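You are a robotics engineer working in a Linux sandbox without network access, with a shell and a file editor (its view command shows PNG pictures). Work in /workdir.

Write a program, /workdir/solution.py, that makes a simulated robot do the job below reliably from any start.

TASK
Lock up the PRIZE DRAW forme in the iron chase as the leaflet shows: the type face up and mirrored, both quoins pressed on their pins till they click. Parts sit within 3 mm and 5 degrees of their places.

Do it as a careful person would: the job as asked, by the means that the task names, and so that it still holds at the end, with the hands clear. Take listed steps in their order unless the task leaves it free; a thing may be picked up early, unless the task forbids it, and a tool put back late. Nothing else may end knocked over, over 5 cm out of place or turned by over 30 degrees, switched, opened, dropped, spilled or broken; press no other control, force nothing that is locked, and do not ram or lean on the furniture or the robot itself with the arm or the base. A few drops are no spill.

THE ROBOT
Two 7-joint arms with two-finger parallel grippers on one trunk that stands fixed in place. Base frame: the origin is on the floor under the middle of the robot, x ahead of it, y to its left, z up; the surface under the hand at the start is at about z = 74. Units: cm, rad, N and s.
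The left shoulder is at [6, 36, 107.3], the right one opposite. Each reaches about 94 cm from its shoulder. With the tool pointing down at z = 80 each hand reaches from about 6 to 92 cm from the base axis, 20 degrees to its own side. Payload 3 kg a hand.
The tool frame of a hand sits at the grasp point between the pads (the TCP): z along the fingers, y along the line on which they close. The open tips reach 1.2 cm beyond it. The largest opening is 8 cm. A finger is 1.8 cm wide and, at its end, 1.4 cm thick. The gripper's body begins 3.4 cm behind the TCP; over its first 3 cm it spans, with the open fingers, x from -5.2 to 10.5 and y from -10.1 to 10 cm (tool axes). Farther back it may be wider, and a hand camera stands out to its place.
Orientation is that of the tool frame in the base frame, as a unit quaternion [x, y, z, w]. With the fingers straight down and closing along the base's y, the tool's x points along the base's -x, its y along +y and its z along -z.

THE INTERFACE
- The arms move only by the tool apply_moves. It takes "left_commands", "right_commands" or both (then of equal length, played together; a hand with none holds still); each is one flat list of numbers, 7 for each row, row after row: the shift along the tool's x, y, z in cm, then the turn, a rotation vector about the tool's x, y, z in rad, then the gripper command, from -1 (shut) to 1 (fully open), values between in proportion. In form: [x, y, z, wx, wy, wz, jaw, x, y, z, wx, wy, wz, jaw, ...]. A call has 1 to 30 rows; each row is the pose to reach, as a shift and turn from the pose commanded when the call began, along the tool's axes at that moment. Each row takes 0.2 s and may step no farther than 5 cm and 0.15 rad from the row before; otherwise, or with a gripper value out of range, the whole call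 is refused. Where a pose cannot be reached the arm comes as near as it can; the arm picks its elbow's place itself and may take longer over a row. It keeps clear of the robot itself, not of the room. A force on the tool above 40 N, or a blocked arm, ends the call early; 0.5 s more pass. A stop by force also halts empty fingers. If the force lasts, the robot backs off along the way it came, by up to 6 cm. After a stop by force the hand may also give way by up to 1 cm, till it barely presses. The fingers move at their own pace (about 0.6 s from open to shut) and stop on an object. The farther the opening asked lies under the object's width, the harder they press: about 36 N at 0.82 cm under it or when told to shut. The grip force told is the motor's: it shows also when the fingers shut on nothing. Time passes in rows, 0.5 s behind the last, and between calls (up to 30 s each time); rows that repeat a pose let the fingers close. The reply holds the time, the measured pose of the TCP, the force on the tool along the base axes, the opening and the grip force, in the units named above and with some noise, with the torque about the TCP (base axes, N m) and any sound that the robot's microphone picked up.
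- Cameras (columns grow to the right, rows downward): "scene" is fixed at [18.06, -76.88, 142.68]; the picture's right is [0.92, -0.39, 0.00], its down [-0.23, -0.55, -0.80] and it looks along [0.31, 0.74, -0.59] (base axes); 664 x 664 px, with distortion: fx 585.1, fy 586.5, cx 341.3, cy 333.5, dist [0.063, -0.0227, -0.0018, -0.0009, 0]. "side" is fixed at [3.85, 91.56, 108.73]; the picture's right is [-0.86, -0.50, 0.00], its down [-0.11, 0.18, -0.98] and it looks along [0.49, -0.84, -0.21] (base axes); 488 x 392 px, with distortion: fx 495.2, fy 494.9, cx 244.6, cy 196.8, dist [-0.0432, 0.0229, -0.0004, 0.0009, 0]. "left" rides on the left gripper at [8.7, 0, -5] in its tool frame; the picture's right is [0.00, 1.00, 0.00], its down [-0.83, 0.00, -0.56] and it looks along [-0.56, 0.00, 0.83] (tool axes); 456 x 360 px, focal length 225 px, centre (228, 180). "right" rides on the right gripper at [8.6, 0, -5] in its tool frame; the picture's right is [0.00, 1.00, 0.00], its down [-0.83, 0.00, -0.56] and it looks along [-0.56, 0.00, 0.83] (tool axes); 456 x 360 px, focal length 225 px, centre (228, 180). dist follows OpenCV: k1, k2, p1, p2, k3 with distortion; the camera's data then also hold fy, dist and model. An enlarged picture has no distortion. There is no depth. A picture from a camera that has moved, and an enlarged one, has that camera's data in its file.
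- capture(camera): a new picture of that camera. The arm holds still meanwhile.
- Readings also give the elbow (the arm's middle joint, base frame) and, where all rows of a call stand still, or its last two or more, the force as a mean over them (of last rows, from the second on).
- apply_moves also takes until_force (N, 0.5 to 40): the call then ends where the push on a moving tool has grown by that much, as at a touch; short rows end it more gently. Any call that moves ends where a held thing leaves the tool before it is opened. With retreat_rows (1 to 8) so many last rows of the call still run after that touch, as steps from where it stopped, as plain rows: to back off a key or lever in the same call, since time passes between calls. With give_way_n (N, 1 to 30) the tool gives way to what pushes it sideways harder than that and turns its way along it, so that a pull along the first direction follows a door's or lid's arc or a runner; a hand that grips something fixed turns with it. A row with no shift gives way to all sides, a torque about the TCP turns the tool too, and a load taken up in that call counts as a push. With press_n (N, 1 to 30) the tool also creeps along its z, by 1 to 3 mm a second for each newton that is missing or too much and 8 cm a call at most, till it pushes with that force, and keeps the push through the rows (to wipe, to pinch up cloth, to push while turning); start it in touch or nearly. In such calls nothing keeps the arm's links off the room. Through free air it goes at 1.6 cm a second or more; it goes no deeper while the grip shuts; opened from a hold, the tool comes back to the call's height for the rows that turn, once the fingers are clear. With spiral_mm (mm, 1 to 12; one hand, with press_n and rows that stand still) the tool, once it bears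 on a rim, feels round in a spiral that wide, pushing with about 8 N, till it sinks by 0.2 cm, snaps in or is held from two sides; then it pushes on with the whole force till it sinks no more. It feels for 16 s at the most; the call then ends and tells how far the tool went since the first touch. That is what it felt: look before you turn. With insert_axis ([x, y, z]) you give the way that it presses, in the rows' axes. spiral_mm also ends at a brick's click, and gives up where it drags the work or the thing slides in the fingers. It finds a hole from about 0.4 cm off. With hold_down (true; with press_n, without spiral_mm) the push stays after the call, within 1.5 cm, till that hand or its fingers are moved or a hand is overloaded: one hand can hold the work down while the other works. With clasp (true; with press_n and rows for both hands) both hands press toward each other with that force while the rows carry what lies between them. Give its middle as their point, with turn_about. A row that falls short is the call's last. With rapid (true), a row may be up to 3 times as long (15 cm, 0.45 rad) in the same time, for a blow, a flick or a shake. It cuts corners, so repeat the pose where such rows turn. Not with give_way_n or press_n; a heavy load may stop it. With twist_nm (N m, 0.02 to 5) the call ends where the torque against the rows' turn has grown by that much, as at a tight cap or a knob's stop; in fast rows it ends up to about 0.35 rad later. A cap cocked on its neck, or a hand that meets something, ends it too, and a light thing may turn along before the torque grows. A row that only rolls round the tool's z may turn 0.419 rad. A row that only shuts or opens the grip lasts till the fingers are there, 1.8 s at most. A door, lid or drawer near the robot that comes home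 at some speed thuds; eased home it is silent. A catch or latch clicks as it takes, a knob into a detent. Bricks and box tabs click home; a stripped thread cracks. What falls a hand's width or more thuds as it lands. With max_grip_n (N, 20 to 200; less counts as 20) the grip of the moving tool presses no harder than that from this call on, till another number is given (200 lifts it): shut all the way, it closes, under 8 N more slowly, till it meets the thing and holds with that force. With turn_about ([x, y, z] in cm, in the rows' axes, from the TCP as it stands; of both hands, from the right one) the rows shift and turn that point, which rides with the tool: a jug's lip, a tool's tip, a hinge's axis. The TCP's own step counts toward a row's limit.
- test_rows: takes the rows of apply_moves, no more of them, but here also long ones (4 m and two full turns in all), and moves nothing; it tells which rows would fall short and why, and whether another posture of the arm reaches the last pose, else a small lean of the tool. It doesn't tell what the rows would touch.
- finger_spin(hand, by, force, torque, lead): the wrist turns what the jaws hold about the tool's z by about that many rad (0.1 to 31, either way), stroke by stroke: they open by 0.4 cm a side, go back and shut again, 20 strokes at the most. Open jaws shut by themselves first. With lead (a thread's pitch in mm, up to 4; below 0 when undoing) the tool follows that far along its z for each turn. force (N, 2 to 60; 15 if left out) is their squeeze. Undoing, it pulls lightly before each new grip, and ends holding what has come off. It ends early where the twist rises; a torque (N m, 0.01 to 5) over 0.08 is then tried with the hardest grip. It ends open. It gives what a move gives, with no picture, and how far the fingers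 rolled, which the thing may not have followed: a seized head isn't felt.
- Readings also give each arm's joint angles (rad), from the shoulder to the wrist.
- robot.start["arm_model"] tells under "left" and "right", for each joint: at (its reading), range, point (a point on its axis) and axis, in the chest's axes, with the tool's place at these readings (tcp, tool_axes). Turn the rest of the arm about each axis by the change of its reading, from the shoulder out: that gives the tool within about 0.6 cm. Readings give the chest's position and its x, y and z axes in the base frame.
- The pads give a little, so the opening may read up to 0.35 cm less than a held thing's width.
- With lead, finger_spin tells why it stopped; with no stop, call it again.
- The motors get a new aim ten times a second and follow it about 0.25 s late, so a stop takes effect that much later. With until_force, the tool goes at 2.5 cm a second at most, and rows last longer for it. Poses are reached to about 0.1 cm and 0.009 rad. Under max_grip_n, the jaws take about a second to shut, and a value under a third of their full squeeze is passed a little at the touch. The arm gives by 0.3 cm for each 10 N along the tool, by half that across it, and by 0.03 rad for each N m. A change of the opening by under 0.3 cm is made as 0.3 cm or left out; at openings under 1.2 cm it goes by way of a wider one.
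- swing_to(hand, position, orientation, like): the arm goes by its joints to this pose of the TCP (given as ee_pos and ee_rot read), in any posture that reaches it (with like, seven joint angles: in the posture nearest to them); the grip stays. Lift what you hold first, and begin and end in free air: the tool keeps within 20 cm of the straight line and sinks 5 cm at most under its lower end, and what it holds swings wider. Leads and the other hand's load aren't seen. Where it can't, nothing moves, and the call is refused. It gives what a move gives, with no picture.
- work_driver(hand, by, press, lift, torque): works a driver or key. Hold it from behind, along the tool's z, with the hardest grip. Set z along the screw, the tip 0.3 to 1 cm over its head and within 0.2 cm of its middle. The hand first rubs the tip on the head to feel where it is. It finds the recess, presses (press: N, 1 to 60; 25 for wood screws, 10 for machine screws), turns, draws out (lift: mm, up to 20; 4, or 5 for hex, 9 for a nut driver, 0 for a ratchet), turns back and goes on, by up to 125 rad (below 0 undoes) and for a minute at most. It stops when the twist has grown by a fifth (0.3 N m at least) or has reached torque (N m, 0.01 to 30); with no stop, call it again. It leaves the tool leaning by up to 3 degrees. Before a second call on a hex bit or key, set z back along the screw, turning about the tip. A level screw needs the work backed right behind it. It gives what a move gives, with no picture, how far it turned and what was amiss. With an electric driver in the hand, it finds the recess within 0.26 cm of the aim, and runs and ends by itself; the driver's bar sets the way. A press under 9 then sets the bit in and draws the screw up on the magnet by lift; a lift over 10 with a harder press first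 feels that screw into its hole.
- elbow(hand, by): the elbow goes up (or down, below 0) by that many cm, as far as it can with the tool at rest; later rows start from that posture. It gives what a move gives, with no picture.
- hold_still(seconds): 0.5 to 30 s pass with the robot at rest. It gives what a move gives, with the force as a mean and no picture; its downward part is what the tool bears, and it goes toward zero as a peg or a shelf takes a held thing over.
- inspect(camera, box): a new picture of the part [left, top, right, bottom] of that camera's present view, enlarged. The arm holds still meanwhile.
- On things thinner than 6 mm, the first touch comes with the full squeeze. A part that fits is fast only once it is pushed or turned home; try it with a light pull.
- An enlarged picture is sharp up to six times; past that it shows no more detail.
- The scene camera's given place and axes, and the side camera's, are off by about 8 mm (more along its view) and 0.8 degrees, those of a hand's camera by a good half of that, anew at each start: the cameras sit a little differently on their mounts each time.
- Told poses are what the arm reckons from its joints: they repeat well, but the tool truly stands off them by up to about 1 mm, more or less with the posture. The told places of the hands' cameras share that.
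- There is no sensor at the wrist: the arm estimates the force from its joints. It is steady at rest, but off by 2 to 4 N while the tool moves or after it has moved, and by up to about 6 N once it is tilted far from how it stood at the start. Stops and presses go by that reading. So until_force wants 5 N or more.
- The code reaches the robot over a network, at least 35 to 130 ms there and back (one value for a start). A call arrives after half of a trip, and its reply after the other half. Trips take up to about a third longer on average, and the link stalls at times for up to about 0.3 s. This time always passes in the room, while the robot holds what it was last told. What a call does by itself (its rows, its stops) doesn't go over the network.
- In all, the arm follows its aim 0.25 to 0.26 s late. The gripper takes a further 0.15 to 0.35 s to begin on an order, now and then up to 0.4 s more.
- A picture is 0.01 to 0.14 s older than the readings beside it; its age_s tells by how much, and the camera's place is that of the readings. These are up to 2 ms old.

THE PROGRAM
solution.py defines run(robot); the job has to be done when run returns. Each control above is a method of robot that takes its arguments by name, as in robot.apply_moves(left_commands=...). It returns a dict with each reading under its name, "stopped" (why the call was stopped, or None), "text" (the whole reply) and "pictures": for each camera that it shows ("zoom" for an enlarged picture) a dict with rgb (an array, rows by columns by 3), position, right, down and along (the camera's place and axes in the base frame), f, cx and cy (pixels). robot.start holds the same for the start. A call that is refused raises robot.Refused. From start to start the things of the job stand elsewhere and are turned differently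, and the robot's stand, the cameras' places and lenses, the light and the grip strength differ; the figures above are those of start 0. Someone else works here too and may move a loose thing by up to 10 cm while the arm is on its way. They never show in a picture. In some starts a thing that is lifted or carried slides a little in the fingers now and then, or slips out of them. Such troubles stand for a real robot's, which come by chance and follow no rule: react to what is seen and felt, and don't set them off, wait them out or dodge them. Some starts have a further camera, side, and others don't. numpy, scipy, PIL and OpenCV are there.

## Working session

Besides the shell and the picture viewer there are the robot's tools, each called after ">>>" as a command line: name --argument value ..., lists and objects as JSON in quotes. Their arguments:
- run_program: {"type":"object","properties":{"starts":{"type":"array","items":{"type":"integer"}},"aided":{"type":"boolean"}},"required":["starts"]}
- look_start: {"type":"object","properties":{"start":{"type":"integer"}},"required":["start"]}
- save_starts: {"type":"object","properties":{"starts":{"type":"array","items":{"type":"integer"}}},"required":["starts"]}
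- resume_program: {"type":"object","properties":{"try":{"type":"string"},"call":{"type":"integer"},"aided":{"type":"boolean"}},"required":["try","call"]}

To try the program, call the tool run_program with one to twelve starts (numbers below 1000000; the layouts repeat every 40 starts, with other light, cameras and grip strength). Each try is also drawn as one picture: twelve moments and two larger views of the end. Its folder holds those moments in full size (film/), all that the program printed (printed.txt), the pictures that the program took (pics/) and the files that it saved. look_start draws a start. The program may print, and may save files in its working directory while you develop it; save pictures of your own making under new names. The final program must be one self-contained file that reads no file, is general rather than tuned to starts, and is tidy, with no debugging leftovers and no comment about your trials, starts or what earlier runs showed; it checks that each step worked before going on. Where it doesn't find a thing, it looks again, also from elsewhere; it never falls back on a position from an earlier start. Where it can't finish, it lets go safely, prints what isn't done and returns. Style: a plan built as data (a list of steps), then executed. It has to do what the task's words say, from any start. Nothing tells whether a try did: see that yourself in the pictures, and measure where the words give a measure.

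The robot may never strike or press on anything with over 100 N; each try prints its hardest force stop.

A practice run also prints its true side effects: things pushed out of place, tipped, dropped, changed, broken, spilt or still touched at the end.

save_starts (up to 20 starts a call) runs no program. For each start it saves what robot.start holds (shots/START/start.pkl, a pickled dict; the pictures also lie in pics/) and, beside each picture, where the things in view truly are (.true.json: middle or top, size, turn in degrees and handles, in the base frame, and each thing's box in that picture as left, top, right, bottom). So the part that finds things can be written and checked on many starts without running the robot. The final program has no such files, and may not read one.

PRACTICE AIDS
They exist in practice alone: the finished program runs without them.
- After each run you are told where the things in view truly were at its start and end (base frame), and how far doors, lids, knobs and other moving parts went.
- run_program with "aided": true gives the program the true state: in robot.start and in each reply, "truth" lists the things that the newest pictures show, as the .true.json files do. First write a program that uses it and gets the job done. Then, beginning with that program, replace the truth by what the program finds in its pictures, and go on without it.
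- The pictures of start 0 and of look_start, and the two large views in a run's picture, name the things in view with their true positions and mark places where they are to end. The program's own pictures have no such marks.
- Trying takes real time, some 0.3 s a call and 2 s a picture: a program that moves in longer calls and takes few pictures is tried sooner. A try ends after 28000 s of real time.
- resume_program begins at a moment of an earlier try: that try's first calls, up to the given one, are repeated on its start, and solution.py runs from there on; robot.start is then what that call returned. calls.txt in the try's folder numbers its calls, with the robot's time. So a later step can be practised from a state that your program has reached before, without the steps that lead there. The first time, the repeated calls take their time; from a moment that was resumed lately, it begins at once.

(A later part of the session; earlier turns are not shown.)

```bash
cd /workdir && cat src/p1_model* src/p4_hand*
```

```text
"""Lock up the PRIZE DRAW forme in the chase.

The leaflet's steps are the list PLAN. Every thing is a box model that is fitted to the hand cameras' pictures.
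Poses are 4 x 4 matrices, lengths are in cm and angles in rad.
"""
import contextlib
import functools
import itertools
import math
import operator
from collections import Counter, defaultdict
from dataclasses import dataclass

import cv2
import numpy as np
from scipy.optimize import least_squares
from scipy.spatial.transform import Rotation

X, Y, Z = np.eye(3)
PI = math.pi
FIRST = operator.itemgetter(0)


# ---------------------------------------------------------------- geometry

def shift(offset):
    pose = np.eye(4)
    pose[:3, 3] = offset
    return pose


def turn(vector):
    pose = np.eye(4)
    pose[:3, :3] = cv2.Rodrigues(np.array(vector, float))[0]
    return pose


def inverse(pose):
    return np.linalg.inv(pose)


def carry(pose, points):
    return np.asarray(points) @ pose[:3, :3].T + pose[:3, 3]


def where(pose):
    return pose[:3, 3].copy()


def moved_to(pose, place):
    return shift(np.asarray(place) - where(pose)) @ pose


def turned(pose, vector, about=None):
    """The pose turned by a rotation vector of the base frame, about a point or about itself."""
    about = where(pose) if about is None else about
    return shift(about) @ turn(vector) @ shift(-about) @ pose


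def turn_between(start, end):
    return Rotation.from_matrix(end[:3, :3] @ start[:3, :3].T).as_rotvec()


def between(start, end, share):
    return shift(share * (where(end) - where(start))) @ turned(start, share * turn_between(start, end))


def length(vector):
    return float(np.linalg.norm(vector))


def unit(vectors):
    return vectors / (np.linalg.norm(vectors, axis=-1, keepdims=True) + 1e-12)


def largest(vectors):
    return np.maximum(np.maximum(vectors[..., 0], vectors[..., 1]), vectors[..., 2])


def heading(vector):
    return math.atan2(vector[1], vector[0])


def bearing(angle):
    return np.array([math.cos(angle), math.sin(angle), 0.0])


def wrap(angle):
    return (angle + PI) % (2 * PI) - PI


def ramp(value, zero, one):
    return np.clip((value - zero) / (one - zero), 0, 1)


def upper_axis(pose):
    """The direction, in the base frame, of the box's face that looks upward most."""
    axis = int(np.argmax(abs(pose[2, :3])))
    return pose[:3, axis] * np.sign(pose[2, axis])


def slope(pose):
    return math.acos(min(1.0, upper_axis(pose)[2]))


def levelled(pose):
    return turned(pose, unit(np.cross(upper_axis(pose), Z)) * slope(pose))


CORNERS = np.array(list(itertools.product((-1, 1), repeat=3)), float)


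@dataclass(eq=False)
class Box:
    pose: np.ndarray
    half: np.ndarray

    def distance(self, points):
        """How far the points lie outside the box; below zero inside."""
        out = abs((points - self.pose[:3, 3]) @ self.pose[:3, :3]) - self.half
        return np.sqrt(np.maximum(out, 0) ** 2 @ (X + Y + Z)) + np.minimum(largest(out), 0)

    def span(self, points, rays):
        """Where the lines points + t * rays enter and leave the box, as values of t."""
        start = (points - self.pose[:3, 3]) @ self.pose[:3, :3]
        way = rays @ self.pose[:3, :3] + 1e-9
        low, high = (-self.half - start) / way, (self.half - start) / way
        return largest(np.minimum(low, high)), -largest(-np.maximum(low, high))

    def hides(self, points, eye):
        enter, leave = self.span(points, eye - points)
        return (enter < leave) & (leave > 0) & (enter < 1)

    def top(self, points):
        """The height of the box over or under each point."""
        enter, leave = self.span(points, Z)
        return np.where(enter < leave, points[..., 2] + leave, -np.inf)

    def grown(self, by):
        return Box(self.pose, self.half + by)


def block(frame, low, high):
    """The box between two opposite corners, given in a frame."""
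    low, high = np.array(low, float), np.array(high, float)
    return Box(frame @ shift((low + high) / 2), abs(high - low) / 2)


def skin(half, step):
    """Points all over a box's surface."""
    grid = np.stack(np.meshgrid(*[np.linspace(-h, h, math.ceil(2 * h / step) + 1) for h in half]), -1).reshape(-1, 3)
    return grid[(abs(grid) > half - 1e-6).any(1)]


# ---------------------------------------------------------------- what the things look like

class Shape:
    """A box with marks on its top, as points on its edges and faces that can be looked for in a picture."""

    MASK_CELL = 0.02

    def __init__(self, size, stuff, marks=(), ink=None, relief=0.0, twins=()):
        self.half = np.array(size, float) / 2
        self.radius = length(self.half)
        self.stuff, self.ink, self.relief = stuff, ink, relief
        self.twins = [np.eye(4)] + [turn(PI * axis) for axis in twins]
        self.is_bar = max(size) > 8
        self.skin = skin(self.half, max(0.45, self.radius / 20))
        self.mask = np.zeros((400, 400), np.uint8)
        self.edges, self.spots = np.zeros((0, 15)), np.zeros((0, 8))
        self.add_box(-self.half, self.half - relief * Z)
        self.add_marks([np.reshape(loop, (-1, 2)) / 100 for loop in marks])
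        self.add_faces()

    def marked(self, points, mask=None):
        cell = np.clip(np.rint(points[..., :2] / self.MASK_CELL).astype(int) + 200, 0, 399)
        return (self.mask if mask is None else mask)[cell[..., 1], cell[..., 0]] > 0

    def add_edge(self, start, end, first, second, lighter=0, group=None, stress=1.0):
        """Rows of: point, direction, the normals of the two faces that meet there, 'lighter', weight, group.

        'lighter' is 1 or -1 where the picture gets lighter or darker along the second normal, else 0.
        """
        size = length(end - start)
        count = int(np.clip(round(size / 0.55), 1, 16))
        weight = min(size, 2.5 * (size / 2.5) ** 0.3)
        rows = [np.r_[start + (end - start) * (k + 0.5) / count, unit(end - start), first, second, lighter,
                      stress * weight / count, group or len(self.edges)] for k in range(count)]
        self.edges = np.vstack([self.edges, rows])

    def add_box(self, low, high):
        middle, half = (low + high) / 2, (high - low) / 2
        for (along, one, two), a, b in itertools.product(((X, Y, Z), (Y, Z, X), (Z, X, Y)), (-1, 1), (-1, 1)):
            centre = middle + (a * one + b * two) * half
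            self.add_edge(centre - along * half, centre + along * half, a * one, b * two)

    def add_marks(self, loops):
        if loops:
            cv2.fillPoly(self.mask, [np.rint(loop / self.MASK_CELL + 200).astype(np.int32) for loop in loops], 1)
        for loop in loops:
            loop = np.c_[loop, np.full(len(loop), self.half[2])]
            sides, group = list(zip(loop, np.roll(loop, -1, 0))), len(self.edges)
            stress = max(1.0, 5 / sum(length(end - start) for start, end in sides))
            for start, end in sides:
                out = unit(np.cross(end - start, Z))
                out = -out if self.marked((start + end) / 2 + 0.05 * out) else out
                self.add_edge(start, end, Z, out, 1, group, stress)

    def add_faces(self):
        """Rows of: point, normal, is inked, area."""
        margin = np.ones((9, 9), np.uint8)
        inside, around = cv2.erode(self.mask, margin), cv2.dilate(self.mask, margin)
        for axis, side in itertools.product(range(3), (-1, 1)):
            is_face = axis == 2 and side == 1 and self.ink is not None
            counts = np.clip(np.rint(2 * self.half / (0.42 if is_face else 0.9)), 2, 12).astype(int)
            counts[axis] = 1
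            lines = [((np.arange(n) + 0.5) / n * 2 - 1) * (h - 0.1) for n, h in zip(counts, self.half)]
            points = np.stack(np.meshgrid(*lines), -1).reshape(-1, 3)
            points[:, axis] = side * self.half[axis]
            area = 4 * self.half.prod() / self.half[axis] / len(points)
            if is_face:
                points = points[self.marked(points, inside) == self.marked(points, around)]
            rows = [np.r_[point, side * np.eye(3)[axis], is_face and self.marked(point), area] for point in points]
            self.spots = np.vstack([self.spots, rows])

    @functools.cache
    def attitudes(self, ups):
        """All ways to lie with one of these directions of the shape upward."""
        ups = {max(tuple(np.rint(twin[:3, :3] @ up)) for twin in self.twins) for up in ups}
        leans = [turn(Rotation.align_vectors([Z], [unit(np.array(up))])[0].as_rotvec()) for up in sorted(ups)]
        angles = np.linspace(0, 2 * PI, 4 * math.ceil(3 * self.radius), endpoint=False)
        return np.array([turn(angle * Z) @ lean for lean in leans for angle in angles])

    def edge_weights(self, eye):
        """How much each edge point counts from an eye (or several) in the shape's frame."""
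        points, is_mark = self.edges[:, :3], self.edges[:, 12] > 0
        rays = unit(eye[..., None, :] - points)
        first, second = (rays * self.edges[:, 6:9]).sum(-1), (rays * self.edges[:, 9:12]).sum(-1)
        seen = ramp(np.maximum(first, second), 0.15, 0.8) ** 1.5
        if self.relief:
            rise = (self.half[2] - points[:, 2]) / np.maximum(rays[..., 2], 0.01)
            seen = seen * ~self.marked(points + rays * rise[..., None])
        return np.where(is_mark, ramp(first, 0.15, 0.55), seen) * self.edges[:, 13]

    def spot_weights(self, eye):
        facing = (unit(eye[..., None, :] - self.spots[:, :3]) * self.spots[:, 3:6]).sum(-1)
        return np.where(facing > 0.15, facing, 0) * self.spots[:, 7]


class ChaseShape(Shape):
    """The chase: a floor, four walls, two pins. Its origin is the middle of the floor's top; y points to the head."""

    def __init__(self):
        super().__init__(2 * OUTER + WALL_HEIGHT * Z, 'iron', ink='dark')
        self.edges, self.spots = self.edges[:0], self.spots[:0]
        for (along, out), side in itertools.product(((X, Y), (Y, X)), (-1, 1)):
            out = side * out
            for half, height, normal, lighter in ((OUTER, WALL_HEIGHT, out, 0), (INNER, WALL_HEIGHT, -out, -1),
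                                                  (INNER, WALL_HEIGHT, -out, 0), (INNER, 0, -out, 1)):
                centre = out * half + height * Z
                self.add_edge(centre - along * half, centre, Z, normal, lighter)
                self.add_edge(centre, centre + along * half, Z, normal, lighter)
            wall = [np.r_[(out + k * along) * INNER + WALL_HEIGHT / 2 * Z, -out, 1, 1] for k in np.arange(-0.9, 1, 0.2)]
            self.spots = np.vstack([self.spots, wall])

    def solids(self, pose):
        walls = [block(pose, side * out * INNER - along * OUTER, (side * out + along) * OUTER + WALL_HEIGHT * Z)
                 for (along, out), side in itertools.product(((X, Y), (Y, X)), (-1, 1))]
        return walls + [block(pose, -OUTER - FLOOR_THICKNESS * Z, OUTER)]

    def pins(self, pose):
        return [block(pose @ shift(pin), (-0.3, -0.3, 0), (0.3, 0.3, PIN_HEIGHT)) for pin in (FOOT_PIN, SIDE_PIN)]

    def edge_weights(self, eye):
        """The upper edges of the dark inner faces count most."""
        facing = (unit(eye[..., None, :] - self.edges[:, :3]) * self.edges[:, 9:12]).sum(-1)
        lighter = self.edges[:, 12]
        rim = np.where(facing < 0, 0.3, 0.15 * ((self.edges[:, :3] * self.edges[:, 9:12]).sum(1) > 0))
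        return np.where(lighter == 0, rim, (facing > 0.1) * np.where(lighter < 0, 1, 0.4)) * self.edges[:, 13]


class Pattern(Shape):
    """Borders between two stuffs, each as (start, end, normal, way out of the first stuff), and their mirror image."""

    def __init__(self, size, stuff, beside, borders, mirror, margin, lighter=0):
        super().__init__(size, stuff, ink=beside)
        self.edges, self.spots = self.edges[:0], self.spots[:0]
        for start, end, normal, out in np.vstack([borders, np.array(borders) * (1 - 2 * mirror)]):
            ends = np.linspace(start, end, int(np.clip(1.5 * length(end - start) / margin, 2, 10)))
            for one, other in zip(ends, ends[1:]):
                self.add_edge(one, other, normal, out, lighter)
                rows = [np.r_[(one + other) / 2 + side * margin * out, normal, side > 0, 1] for side in (-1, 1)]
                self.spots = np.vstack([self.spots, rows if beside else rows[:1]])

    def edge_weights(self, eye):
        return self.edges[:, 13] * np.ones_like(eye[..., :1])


INNER = np.array([12.03, 8.4, 0])
OUTER = INNER + [1.33, 1.33, 0]
WALL_HEIGHT, FLOOR_THICKNESS, STONE_THICKNESS = 1.5, 0.4, 1.2
FOOT_PIN, SIDE_PIN, PIN_HEIGHT = (0, -7.45, 0), (11.08, 0.95, 0), 0.8
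BODY, TYPE_HEIGHT, SPACE_HEIGHT, RELIEF = 5.08, 2.32, 1.57, 0.33
QUOIN_WIDTH, QUOIN_HEIGHT = 1.8, 2.07

# Block width, then the outlines of the mirrored face as x, y, x, y, ... in tenths of a millimetre.
LETTERS = {
    'P': (3.1, [136, 235, -35, 235, -80, 222, -110, 197, -130, 155, -138, 90, -122, 2, -90, -35, -40, -50, 27, -50,
                27, -235, 136, -235], [26, 149, -8, 147, -25, 125, -25, 62, -10, 40, 26, 37]),
    'R': (3.3, [145, 235, -50, 235, -101, 222, -132, 190, -146, 125, -139, 56, -120, 26, -93, 12, -121, -5, -136, -42,
                -136, -235, -19, -235, -19, -40, -5, -22, 26, -22, 26, -235, 145, -235],
          [25, 148, -15, 147, -29, 125, -28, 85, -12, 63, 25, 62]),
    'I': (1.8, [70, 235, -70, 235, -70, -235, 70, -235]),
    'Z': (2.9, [-124, 235, -124, 149, 7, -151, -119, -151, -119, -235, 125, -235, 125, -149, -6, 151, 110, 151,
                110, 235]),
    'E': (2.7, [-105, 235, -105, 148, 5, 148, 5, 51, -101, 51, -101, -33, 5, -33, 5, -146, -113, -146, -113, -235,
                115, -235, 115, 235]),
    'D': (3.5, [156, 235, -30, 235, -85, 227, -122, 206, -146, 172, -156, 122, -156, -122, -146, -172, -122, -206,
                -85, -227, -30, -235, 156, -235], [29, 155, -12, 154, -32, 130, -32, -130, -12, -154, 29, -155]),
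    'A': (3.7, [-105, 235, -165, -235, -49, -235, -38, -160, 36, -160, 47, -235, 165, -235, 105, 235],
          [0, 160, 27, -82, -29, -82]),
    'W': (5.0, [-230, 235, -167, -235, -31, -235, 0, -15, 29, -235, 167, -235, 230, 235, 119, 235, 86, -55, 52, 235,
                -53, 235, -86, -55, -119, 235]),
}
STAR = [(79 if k % 2 else 184) * bearing(PI / 2 + k * PI / 5)[:2] for k in range(10)]
HOLE = [39 * bearing(k * PI / 5)[:2] for k in range(10)]
GROOVES = np.array([[(x, side * y) for x, y in ((-1, 56), (1, 56), (1, 64), (-1, 64))] for side in (-1, 1)])

SHAPES = {name: Shape((width, BODY, TYPE_HEIGHT), 'maple', loops, 'black', RELIEF, [Z] if name == 'I' else [])
          for name, (width, *loops) in LETTERS.items()}
SHAPES.update({
    'star': Shape((4.0, BODY, TYPE_HEIGHT), 'maple', [STAR], 'red', RELIEF),
    'quad': Shape((2.29, BODY, SPACE_HEIGHT), 'metal', twins=(X, Y, Z)),
    'long bar': Shape((23.88, 1.69, SPACE_HEIGHT), 'brown', twins=(X, Y, Z)),
    'short bar': Shape((2.11, 11.42, SPACE_HEIGHT), 'red', twins=(X, Y, Z)),
    'reglet': Shape((17.8, 1.27, SPACE_HEIGHT), 'maple', twins=(X, Y, Z)),
    'long quoin': Shape((5.39, QUOIN_WIDTH, QUOIN_HEIGHT), 'brass', [HOLE, *GROOVES * [250, 1]], twins=[Z]),
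    'short quoin': Shape((QUOIN_WIDTH, 3.98, QUOIN_HEIGHT), 'brass', [HOLE, *np.flip(GROOVES * [183, 1])], twins=[Z]),
})
CHASE = ChaseShape()
STONE = Pattern((78.0, 30.86, 0.1), 'iron', 'brown', mirror=X, margin=1.0, borders=[
    ((0, -15.43, 0), (39, -15.43, 0), Z, -Y), ((39, -15.43, 0), (39, 15.43, 0), Z, X),
    ((39, 15.43, 0), (0, 15.43, 0), Z, Y)])
LEAFLET = Pattern((42.2, 20.0, 0.1), 'paper', 'brown', mirror=X, margin=0.6, lighter=-1, borders=[
    ((0, 0, 0), (21.1, 0, 0), Z, -Y), ((21.1, 0, 0), (21.1, 6, 0), Z, X)])
LEAFLET_SLOPE, LEAFLET_HEIGHT = 1.09, 32.0
# The black pads of the open fingers as the hand's own camera sees them, in the tool's frame.
PADS = Pattern((2, 10, 2), 'black', None, mirror=Y, margin=0.2, lighter=1, borders=[
    ((0.87, 4.98, -0.45), (0.87, 4.98, 0.8), X, Y), ((-0.6, 4.81, -0.58), (0.65, 4.81, -0.58), -Z, Y),
    ((0.72, 4.15, 1.08), (0.72, 4.75, 1.08), X, Z), ((-0.83, 4.15, -0.52), (-0.83, 4.6, -0.52), -Z, -X)])


# ---------------------------------------------------------------- the hands

class Setback(Exception):
    """A move or a check did not turn out as planned."""


DOWN = turn(PI * Y)
WIDE_OPEN, FINGER_WIDTH, FINGER_THICKNESS = 8.0, 1.8, 1.38
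TIP, WRIST = 1.2, -20.7  # along the tool's z
BODY_POINTS = np.vstack([carry(box.pose, skin(box.half, step)) for step, box in (
    (1.0, block(np.eye(4), (-2.1, -10.2, -3.4), (2.1, 10.2, -6.5))),
    (1.6, block(np.eye(4), (-3.1, -10.3, -6.5), (3.1, 10.3, -10.0))),
    (1.2, block(np.eye(4), (-5.2, -1.9, -3.9), (-2.7, 1.9, -8.0))),
    (1.2, block(np.eye(4), (6.7, -1.4, -3.3), (10.7, 1.4, -7.2))),
    (4.0, block(np.eye(4), (-8.0, -8.0, -10.0), (8.0, 8.0, -28.0))))])


@functools.cache
def finger_points(opening):
    return np.vstack([carry(box.pose, skin(box.half, 0.47)) for box in finger_solids(np.eye(4), opening)])


def clearance(points, boxes):
    return min([box.distance(points).min() for box in boxes], default=np.inf)


def pointing(place, yaw, lean=0 * X):
    """The pose of a tool that points down, turned by a yaw and then leaned by a level rotation vector."""
    return shift(place) @ turn(lean) @ turn(yaw * Z) @ DOWN


class Hand:
    """One arm with its gripper and camera. 'aim' is the pose last commanded, 'pose' the one last measured."""

    def __init__(self, robot, name):
        self.robot, self.name = robot, name
        self.side = 1 if name == 'left' else -1
        self.read(robot.start)
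        self.aim, self.jaws = self.pose, WIDE_OPEN
        model, self.lens = robot.start['arm_model'][name], robot.start['pictures'][name]
        self.shoulder = robot.start['chest position'] + np.array(model['point'][1]) @ robot.start['chest axes']
        self.roll_middle, self.roll_play = self.side * np.mean(model['range'][6]), np.ptp(model['range'][6]) / 2
        self.camera = inverse(self.pose) @ camera_pose(self.lens)
        self.mount, self.tint = np.eye(4), None
        self.load = self.grip = None
        self.rest = pointing(self.shoulder + [36, 12 * self.side, 0], -0.8 * self.side)

    def read(self, reply):
        self.reply = reply
        self.pose = shift(reply[self.name + '_ee_pos'])
        self.pose[:3, :3] = Rotation.from_quat(reply[self.name + '_ee_rot']).as_matrix()
        self.opening, self.joints = reply[self.name + '_width'], reply[self.name + '_joint angles']

    def strain(self, pose):
        """0 where the arm reaches the pose with ease, 1 at the end of its reach or of its wrist's roll."""
        shoulder = carry(inverse(pose), self.shoulder) - WRIST * Z
        stretch = math.hypot(shoulder[2], length(shoulder[:2]) - 8.8)
        elbow = 0.55 * shoulder + pose[2, :3] * math.sqrt(max(0.0, 36 ** 2 - (stretch / 2) ** 2))
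        roll = abs(wrap(heading(elbow) - self.roll_middle))
        return max(0.0, (stretch - 63) / 7, (30 - stretch) / 7, (roll - self.roll_play + 0.55) / 0.3)

    def course(self, start, end, pace=4.5):
        """The poses of the rows from one pose to another, turning the way round that the wrist allows."""
        ends = []
        for pose in (start, end):
            lean = unit(np.cross(-Z, pose[:3, 2])) * math.acos(min(1.0, -pose[2, 2]))
            middle = heading(where(pose) - self.shoulder) + self.roll_middle
            ends.append(np.r_[where(pose), middle + wrap(heading(-(turn(-lean) @ pose)[:3, 0]) - middle), lean])
        change = ends[1] - ends[0]
        rows = math.ceil(max(length(change[:3]) / pace, length(change[3:]) / min(0.125, pace / 6), 0.1))
        return [pointing(row[:3], row[3], row[4:]) for row in np.linspace(*ends, rows + 1)[1:]]

    def move(self, *goals, pace=4.5, opening=None, pause=0, **options):
        """Go through the goals. Tells whether a touch ended the move."""
        self.jaws = self.jaws if opening is None else min(opening, WIDE_OPEN)
        poses = [pose for start, end in zip((self.aim, *goals), goals) for pose in self.course(start, end, pace)]
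        poses += poses[-1:] * pause
        for rows in np.array_split(np.array(poses), math.ceil(len(poses) / 22)):
            steps = [np.r_[where(step), turn_between(np.eye(4), step), self.jaws / 4 - 1]
                     for step in inverse(self.aim) @ rows]
            lag = where(self.aim) - where(self.pose)
            self.read(self.robot.apply_moves(**{self.name + '_commands': np.round(steps, 5).ravel().tolist()},
                                             **options))
            stopped = self.reply['stopped'] or ''
            if 'as was asked' in stopped:
                self.aim = nearest_on([self.aim, *rows], where(self.pose))
                return True
            if stopped or 'out of reach' in self.reply['text']:
                self.aim = self.pose
                raise Setback(stopped or 'a pose was out of reach')
            self.aim = moved_to(rows[-1], where(self.pose) + lag) if 'press_n' in options else rows[-1]
        return False

    def creep(self, *goals, pace=0.5):
        """Go slowly and stop at a touch. Gives how far short of the last goal that was."""
        self.move(*goals, pace=pace, until_force=8)
        return length(where(goals[-1]) - where(self.aim))

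    def descend(self, *goals, pace=0.5):
        """Creep from rest in free air. Touches leave the commanded pose in some doubt; here the readings amend it."""
        self.aim = between(self.aim, self.pose, 0.5)
        return self.creep(*goals, pace=pace)

    def set_jaws(self, opening):
        self.move(self.aim, opening=opening)

    def shuts_on(self, width):
        """Shut the jaws. Tells whether they met a thing of that width; if not, they open again."""
        before = self.jaws
        self.set_jaws(0)
        print('   width', self.opening - width)  # DEBUG
        if -0.4 < self.opening - width < 0.25:
            return True
        self.set_jaws(before)
        return False

    def raise_elbow(self):
        """The elbow wanders sideways as the hand goes about; left so, it would wind the shoulder up to a stop."""
        arm = unit(carry(self.pose, WRIST * Z) - self.shoulder)
        hinge = unit(np.cross(arm, self.reply[self.name + '_elbow'] - self.shoulder))
        if hinge @ unit(np.cross(arm, Z)) < math.cos(0.4):
            with contextlib.suppress(self.robot.Refused):
                self.read(self.robot.elbow(hand=self.name, by=20))

    @property
    def is_parked(self):
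        return length(where(self.aim) - where(self.rest)) < 1

    @property
    def is_wound_up(self):
        return abs(self.joints[2]) > 1.5

    def unwind(self):
        """Swing back to the posture of the start. This needs free air all round."""
        self.read(self.robot.swing_to(hand=self.name, position=where(self.aim).tolist(),
                                      orientation=Rotation.from_matrix(self.aim[:3, :3]).as_quat().tolist(),
                                      like=list(self.robot.start[self.name + '_joint angles'])))

    def points(self, pose):
        """Points all over the hand and what it holds."""
        load = [carry(self.grip, self.load.shape.skin)] if self.load else []
        return carry(pose, np.vstack([BODY_POINTS, finger_points(round(self.jaws, 1)), *load]))

    def view(self, point=None, span=None):
        """A picture that reaches at least 'span' to all sides of the point, or the camera's whole field."""
        size = np.array(self.lens['rgb'].shape[1::-1])
        middle, half = size / 2, size / 2
        if point is not None:
            local = carry(inverse(self.pose @ self.camera @ self.mount), point)
            half = half * np.clip(span * length(local) / local[2] ** 2 * self.lens['f'] / half[1], 1 / 6, 1)
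            middle = np.clip(local[:2] / local[2] * self.lens['f'] + middle, half, size - half)
        box = np.rint(np.r_[middle - half, middle + half]).astype(int).tolist()
        picture = self.robot.inspect(camera=self.name, box=box)['pictures']['zoom']
        return View(picture, camera_pose(picture) @ inverse(self.camera), self.opening, self.mount, self.tint)


def nearest_on(poses, point):
    """The pose on the line through the poses that is nearest to the point."""
    found = []
    for start, end in zip(poses, poses[1:]):
        way = where(end) - where(start)
        share = np.clip((point - where(start)) @ way / (way @ way + 1e-9), 0, 1)
        found.append(between(start, end, share))
    return min(found, key=lambda pose: length(where(pose) - point))
```

```bash
cd /workdir && cat src/p6_plan.py
```

```text
# ---------------------------------------------------------------- the plan

@dataclass(eq=False)
class Step:
    """A part and the place of its middle in the chase. A quoin has a thrust: the way in which it locks the forme."""
    kind: str
    place: np.ndarray
    thrust: np.ndarray = None

    @property
    def on_pin(self):
        return self.thrust is not None

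    @property
    def spans_chase(self):
        return SHAPES[self.kind].half[0] > INNER[0] - 1


def line(left, head, *kinds):
    """Steps that set the parts side by side from a left edge on, with their upper edges at 'head'."""
    for kind in kinds:
        half = SHAPES[kind].half
        yield Step(kind, np.array([left, head, 0]) + half * [1, -1, 1])
        left += 2 * half[0]


def quoin(kind, pin, thrust):
    return Step(kind, pin + QUOIN_HEIGHT / 2 * Z, thrust)


TYPE_LEFT = -INNER[0] + 2 * SHAPES['short bar'].half[0]
TYPE_HEAD = INNER[1] - 2 * SHAPES['long bar'].half[1]
MEASURE, LEADING, _ = 2 * SHAPES['reglet'].half

# Left and right are as seen from the foot of the chase, so the lines read from right to left.
PLAN = [
    *line(-INNER[0], INNER[1], 'long bar'),
    *line(-INNER[0], TYPE_HEAD, 'short bar'),
    *line(TYPE_LEFT, TYPE_HEAD, 'star', *reversed('PRIZE')),
    *line(TYPE_LEFT, TYPE_HEAD - BODY, 'reglet'),
    *line(TYPE_LEFT, TYPE_HEAD - BODY - LEADING, 'quad', *reversed('DRAW')),
    *line(TYPE_LEFT + MEASURE, TYPE_HEAD, 'short bar'),
    *line(-INNER[0], TYPE_HEAD - 2 * BODY - LEADING, 'long bar'),
    quoin('long quoin', FOOT_PIN, thrust=Y),
    quoin('short quoin', SIDE_PIN, thrust=-X),
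]


# ---------------------------------------------------------------- choosing how to take, set down and push

HOVER, LIFT = 6.0, 4.2  # how far the empty hand stops short of a part, and how high a part is carried
RELEASE = 0.4  # how much wider than a part the jaws open to let go
LEAD = 0.35  # a part comes down this far from its neighbours and is then slid up to them
FLOAT = 0.18  # the least height at which a part is let go
OVERSHOOT = 0.16
PACK = Y - X  # all is packed toward the head and the left


def cheapest(options, work_out):
    """Options are (least cost, arguments); work_out gives (further cost, result) or None. Gives the best of those."""
    best = None
    for cost, *arguments in sorted(options, key=FIRST):
        if best and cost >= best[0]:
            break
        found = work_out(*arguments)
        if found and (not best or cost + found[0] < best[0]):
            best = cost + found[0], found[1]
    return best


def lean_of(tool):
    return math.acos(np.clip(-tool[2, 2], -1, 1))


def width_in(grip, shape):
    return 2 * shape.half[np.argmax(abs(grip[1, :3]))]


def sole_height(pose, shape):
    return carry(pose, CORNERS * shape.half)[:, 2].min()


def room_among(solids, tool, opening):
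    """The fingers' distance from the solids; below zero also where the hand's body comes too near."""
    room = clearance(carry(tool, finger_points(round(opening, 1))), near(solids, where(tool), opening / 2 + 4))
    return room if room < 0.1 or clearance(carry(tool, BODY_POINTS), solids) > 0.4 else -1.0


@functools.cache
def grips(shape, *up):
    """(cost, the part's pose in the tool's frame) for the ways to take a shape from the side 'up'."""
    found, up = [], np.array(up)
    for closing in np.vstack([np.eye(3), -np.eye(3)]):
        if closing @ up or abs(closing) @ shape.half > 3:
            continue
        frame, along = np.eye(4), np.cross(up, closing)
        frame[:3, :3] = np.c_[along, closing, -up]
        reach, top = abs(along) @ shape.half, abs(up) @ shape.half
        offsets = {reach - 0.45, max(0.0, reach - 0.95), *(np.arange(5) * reach / 5 * (reach > 3))}
        offsets |= {-offset for offset in offsets}
        pitches = (0, -0.2, 0.2, -0.38, 0.38, -0.6, -0.75)
        for offset, depth, pitch in itertools.product(offsets, (1.2, 0.95, 0.7), pitches):
            tool = shift(offset * along + (top - depth) * up) @ frame @ turn(pitch * Y) @ shift(-TIP * Z)
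            rest = reach - abs(offset)
            cost = abs(offset) / reach + 0.5 * (rest < 0.9) + 2 * (rest > 7.5) + 6 * (1.3 - depth) ** 2
            found.append((cost, inverse(tool)))
    return found


class Landing:
    """The ways to bring a part down at its place in the chase, or short of it where it can be pushed there."""

    def __init__(self, planner, part, step):
        self.planner, self.part, self.step, self.chase = planner, part, step, planner.bench.chase
        self.solids = near(planner.bench.solids(part), carry(self.chase, step.place), part.shape.radius + 5)
        self.padded = [box.grown(np.array([0.17, 0.17, 0.15])) for box in self.solids]
        self.lead, self.shorts, self.known = 0 * X, [0 * X], {}
        if not step.on_pin:
            self.lead, gaps = -LEAD * PACK, (0, 0.55, 1.0, 1.6, 1.8)
            self.shorts = list(filter(self.fits, [x * X - y * Y for x in gaps for y in gaps]))

    def fits(self, short):
        """Is there room for the part so far short of its place, and behind it for a finger?"""
        step = self.step
        body = step.place + short + self.lead * [not step.spans_chase, 1, 1] + FLOAT * Z + self.part.shape.skin
        behind = body + (FINGER_WIDTH + 0.05 - LEAD) * np.sign(short) + PIN_HEIGHT * Z
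        return (clearance(carry(self.chase, body), self.solids) > (-0.05 if step.spans_chase else 0.12)
                and clearance(carry(self.chase, behind), self.solids) > -0.05)

    def __call__(self, hand, grip):
        """(cost, the tool's poses) for the part held like this, or None."""
        options, width = [], width_in(grip, self.part.shape)
        for hold in (twin @ inverse(grip) for twin in self.part.shape.twins):
            tool = self.chase @ shift(self.step.place) @ hold
            if lean_of(tool) < 0.7 and hand.strain(tool) < 1 and not (self.step.on_pin and width > QUOIN_WIDTH):
                cost = 4 * lean_of(tool) + 2 * hand.strain(tool)
                options += [(cost + 0.5 * (abs(short) + (short != 0)).sum(), hold, width, short) for short in self.shorts]
        return cheapest(options, self.recall)

    def recall(self, hold, width, short):
        key = (*hold.round(3).flat, *short)
            self.known[key] = self.course(hold, width, short)

    def course(self, hold, width, short):
        """The part goes as deep as the fingers allow, and drops the rest of the way when it is let go."""
        step, place, drop = self.step, self.step.place + short, FLOAT
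        for at, opening in ((place + self.lead, width), (place, width + RELEASE)):
            tool = self.chase @ shift(at) @ hold
            under = near(self.padded, where(tool), opening / 2 + 4)
            drop = max(drop, -height_over(carry(tool, finger_points(round(opening, 1))), under))
        entry = shift(place + self.lead + drop * Z)
        end = shift(place - self.lead / LEAD * OVERSHOOT * (short == 0) + drop * Z)
        if drop > (PIN_HEIGHT - 0.25 if step.on_pin else 1.05):
            return None
        poses = self.wedging(drop) if step.on_pin else self.dipping(entry, end, hold, drop) if step.spans_chase else [entry, end]
        if poses and self.planner.room(self.chase @ shift(place + drop * Z) @ hold, width, self.part) > 0.1:
            return 4 * drop ** 2, [self.chase @ pose @ hold for pose in poses]
        return None

    def dipping(self, entry, end, hold, drop):
        """A bar as long as the chase: its left end dips in first and finds the wall."""
        reach, low = self.part.shape.half[0], min(drop, 0.45)
        rest, tilt = (drop - low) / (reach + hold[0, 3]), (WALL_HEIGHT + 0.45 - low) / (2 * reach)
        return rest < tilt and [shift((low - drop) * Z) @ turned(pose, -angle * Y, where(pose) - reach * X)
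                                for pose, angle in ((entry, tilt), (end, tilt), (end, rest))]

    def wedging(self, drop):
        """A quoin: tilted, its lowest edge enters the narrow slot and drives the forme tight; upright, it sinks."""
        place, thrust = self.step.place, self.step.thrust
        edge = place * [1, 1, 0] + QUOIN_WIDTH / 2 * thrust
        stations = (-0.3, 1.3, 0.22), (0.22, 1.3, 0.22), (0.22, 1.15, 0), (0, 1.0, 0), (0, drop, 0)
        return [shift(ahead * thrust + height * Z) @ turned(shift(place), tilt * np.cross(Z, thrust), edge)
                for ahead, height, tilt in stations]


@dataclass(eq=False)
class Grasp:
    hand: Hand
    part: Part
    grip: np.ndarray
    tool: np.ndarray
    opening: float


class Planner:
    """Works out moves that keep the fingers and the hand's body clear of all that is on the bench."""

    def __init__(self, bench, hands):
        self.bench, self.hands = bench, hands

    def room(self, tool, opening, but=None):
        return room_among(near(self.bench.solids(but), where(tool), 24), tool, opening)

    def approach(self, hand, part, grip):
        """(cost, grasp). The tool may stand a little askew to the part: the jaws then draw the part square."""
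        def work_out(play, skew):
            tool, opening = tip @ turn(skew * X) @ shift(-TIP / 2 * Z), width_in(grip, part.shape) + play
            if room_among(solids, tool, opening) > 0.13 + 0.08 * play and hand.strain(tool) < 1:
                return 0, Grasp(hand, part, grip, tool, opening)
            return None

        tip = part.pose @ inverse(grip) @ shift(TIP / 2 * Z)
        solids = near(self.bench.solids(), where(tip), 24)
        return cheapest([(1 / play - 1 / 1.7 + 5 * abs(skew), play, skew)
                         for play in (1.7, 1.1, 0.7, 0.45) for skew in (0, -0.26, 0.26)], work_out)

    def grasp(self, part, purpose):
        """(cost, grasp) for the best grasp that serves the purpose, which gives (cost, way) for a hand and a grip."""
        def work_out(hand, grip):
            taken = self.approach(hand, part, grip)
            served = taken and purpose(hand, grip)
            return served and (taken[0] + served[0], taken[1])

        options = []
        for cost, grip in grips(part.shape, *np.rint(upper_axis(part.pose) @ part.pose[:3, :3])):
            tool = part.pose @ inverse(grip)
            options += [(cost + 2 * lean_of(tool) + 2 * hand.strain(tool), hand, grip)
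                        for hand in self.hands if lean_of(tool) < 1.1 and hand.strain(tool) < 1]
        return cheapest(options, work_out)

    def grasps(self, part, step):
        """(cost, grasp) or None for each way to the chase: straight, by a spot on the stone, after being turned over."""
        landing = Landing(self, part, step)
        yield self.grasp(part, landing) if part.is_face_up else None
        if part.shape.is_bar and not part.is_face_up:
            yield None
            yield self.grasp(part, functools.partial(self.handover, landing))
        else:
            yield self.grasp(part, functools.partial(self.laying, part, self.stages(part, step)))
        is_face_down = part.pose[2, 2] < -0.7 and not part.is_face_up
        attitudes = [turn(PI / 2 * axis) for axis in (X, -X, Y, -Y)] if is_face_down else [levelled(part.pose)]
        for attitude in sorted(attitudes, key=lambda attitude: -sole_height(attitude, part.shape)):
            spots = self.spots(part, moved_to(attitude, 0 * X))[:120]
            yield self.grasp(part, functools.partial(self.laying, part, spots))

    def spots(self, part, attitude):
        """Free and level places on the stone where the part could lie that way up; the roomy and near ones first."""
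        stone, slab, solids, found = self.bench.stone, self.bench.slab(), self.bench.solids(part), []
        corners = CORNERS * (part.shape.half + 0.6)
        for x, y in itertools.product(range(-33, 34, 3), range(-12, 13, 3)):
            place = carry(stone, [x, y, 0])
            around = near(solids, place, part.shape.radius + 9)
            floor = -height_over(place[None], around)
            if floor > FLOOR_THICKNESS + 0.2 or length((place - where(part.pose))[:2]) < 2:
                continue
            things = [box for box in around if box.top(where(box.pose)) > place[2] + floor + 0.2]
            for yaw in np.arange(8) * PI / 4:
                pose = stone @ shift([x, y, floor - sole_height(attitude, part.shape)]) @ turn(yaw * Z) @ attitude
                room = clearance(carry(pose, part.shape.skin), things)
                if room > 1.2 and np.isfinite(slab.top(carry(pose, corners))).all():
                    found.append((12 / min(room, 9) + 0.03 * (length(place - where(part.pose)) + abs(x)), pose))
        return [pose for _, pose in sorted(found, key=FIRST)]

    def stages(self, part, step):
        """The spots from which a hand could take the part into the chase."""
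        def work_out(hand, grip):
            landed = landing(hand, grip)
            return landed and (landed[0], (hand, inverse(grip), width_in(grip, part.shape) + 1.7))

        landing = Landing(self, part, step)
        onward = [found[1] for hand in self.hands
                  if (found := cheapest([(cost, hand, grip) for cost, grip in grips(part.shape, *Z)], work_out))]
        good = (pose for pose in self.spots(part, np.eye(4))
                if any(hand.strain(pose @ hold) < 0.7 and self.room(pose @ hold, opening, part) > 0.3
                       for hand, hold, opening in onward))
        return list(itertools.islice(good, 120))

    def laying(self, part, spots, hand, grip):
        """(cost, the tool's pose) to let the part go over one of the spots. It may tip over the last bit by itself."""
        def work_out(twin, short):
            rest = moved_to(spots[0], 0 * X)
            held = turned(rest @ twin, short * unit(np.cross((rest @ twin @ inverse(grip))[:3, 2], -Z)))
            floor = sole_height(rest, part.shape)
            tool = shift((floor - sole_height(held, part.shape) + FLOAT) * Z) @ held @ inverse(grip)
            if carry(tool, BODY_POINTS)[:, 2].min() > floor + 0.45 and carry(tool, fingers)[:, 2].min() > floor + 0.25:
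                for pose in spots @ inverse(rest) @ tool:
                    if hand.strain(pose) < 0.8 and self.room(pose, opening, part) > 0.2:
                        return 0, pose
            return None

        opening = width_in(grip, part.shape) + 3 * RELEASE
        fingers = finger_points(round(opening, 1))
        leans = [(lean_of(spot @ twin @ inverse(grip)), twin) for spot in spots[:1] for twin in part.shape.twins]
        return cheapest([(2 * lean + 5 * short, twin, short) for lean, twin in leans
                         for short in (0, 0.2, 0.35, 0.45, 0.55) if 0 <= lean - short < 0.9], work_out)

    def handover(self, landing, giver, grip):
        """(cost, (the giver's pose, the taker's grip)) to pass a bar to the other hand, which takes its other sides.

        The bar lies from left to right before the chest; one hand leans forward by 45 degrees and the other back.
        """
        taker, shape = self.hands[giver is self.hands[0]], landing.part.shape
        middle = (giver.shoulder + taker.shoulder) / 2 * [1, 1, 0] + [40, 5 * giver.side, self.bench.stone[2, 3] + 16]
        tools = [pointing(middle, -giver.side * PI / 2, lean * Y) for lean in (-PI / 4, PI / 4)]

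        def work_out(tool, hold):
            landed = landing(taker, hold)
            return landed[0] if landed else 8, (tool, hold)

        options = []
        for cost, hold in grips(shape, *Z) + grips(shape, *-Z) if abs(grip[1, 2]) > 0.9 else ():
            facing = grip @ inverse(hold)
            if facing[0, 0] < -0.99 and facing[0, 3] < -9:
                options += [(cost + 2 * strain, tool, hold) for tool in tools if lean_of(tool @ facing) < 1
                            and (strain := max(giver.strain(tool), taker.strain(tool @ facing))) < 1]
        return cheapest(options, work_out)

    def effort(self, hand, tool):
        return 2 * hand.strain(tool) + 0.02 * len(hand.course(hand.aim, tool)) + hand.is_parked

    def push(self, part, step, way):
        """(hand, opening, start, end) to push the part up to its neighbours in this direction of the chase."""
        chase, half, across = self.bench.chase, part.shape.half, abs(np.cross(Z, way))
        face = (step.place - way * half) * [1, 1, 0]
        outline = carry(inverse(chase), part.skin) - face

        def work_out(hand, opening, tool, behind):
            start, end = (chase @ shift(by * way) @ tool for by in (-behind, OVERSHOOT))
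            room = min(self.room(start, opening), 0.1 + self.room(chase @ shift(-0.3 * way) @ tool, opening, part))
            return (0.3 / min(room, 0.35) - 0.85, (hand, opening, start, end)) if room > 0.12 else None

        options = []
        for quarter, opening, side, height, gap in itertools.product(
                range(4), (0, 3.2), (0, -0.5, 0.5, -1.7, 1.7, -4, 4, -8, 8), (0.4, 1.05, 1.5), (0.4, 0.25, 0.15)):
            tool = pointing(0 * X, quarter * PI / 2)
            is_flat = abs(tool[:3, 1] @ way) > 0.5
            if abs(side) < 0.7 * across @ half and height < 2 * half[2] - 0.5 and (is_flat or not opening):
                reach = opening / 2 + FINGER_THICKNESS if is_flat else FINGER_WIDTH / 2
                tool = moved_to(tool, face + side * across - reach * way + (height + TIP) * Z)
                behind = gap + (outline[abs(outline @ across - side) < 1.7] @ -way).max(initial=0)
                options += [(abs(side) / (across @ half) + 0.3 * (height + opening) + self.effort(hand, chase @ tool),
                             hand, opening, tool, behind) for hand in self.hands if hand.strain(chase @ tool) < 1]
        found = cheapest(options, work_out)
        return found and found[1]

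    def touch(self, part, stroke=0 * X):
        """(hand, pose) that puts the shut fingers on top of the part, with room to go on by the stroke."""
        def work_out(hand, tool):
            room = min(self.room(shift(share * stroke) @ tool, 0, part) for share in (0, 0.5, 1))
            return (0, (hand, tool)) if room > 0.1 else None

        options = []
        for back, quarter, pitch in itertools.product((0, 0.5, 1.0), range(4), (0, -0.35)):
            point = where(part.pose) - back * unit(stroke)
            tool = pointing(point, heading(part.pose[:3, np.argmax(part.shape.half)]) + quarter * PI / 2) @ turn(pitch * Y)
            tool = shift(-height_over(carry(tool, finger_points(0)), [part.box, self.bench.table()]) * Z) @ tool
            options += [(2 * back - 5 * pitch + self.effort(hand, tool), hand, tool) for hand in self.hands
                        if max(hand.strain(tool), hand.strain(shift(stroke) @ tool)) < 1]
        found = cheapest(options, work_out)
        return found and found[1]

    def way_out(self, part):
        """The stroke over the bench that gives a hemmed-in part the most room."""
        floor = sole_height(part.pose, part.shape)
        waist = part.skin[part.skin[:, 2] > floor + 0.3]
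        things = [box for box in self.bench.solids(part) if box.top(where(box.pose)) > floor + 0.3]

        def gain(stroke):
            rooms = [min(3.0, clearance(waist + share * stroke, things)) for share in (0.3, 0.6, 1)]
            return sum(rooms) - 0.05 * length(where(part.pose) + stroke - where(self.bench.chase))

        strokes = [size * bearing(angle) for angle in np.arange(16) * PI / 8 for size in (0.3, 0.6, 1, 1.7, 2.6)]
        table = self.bench.table().grown([-0.6, -0.6, 0])
        return max((stroke for stroke in strokes if np.isfinite(table.top(where(part.pose) + stroke))), key=gain)
```

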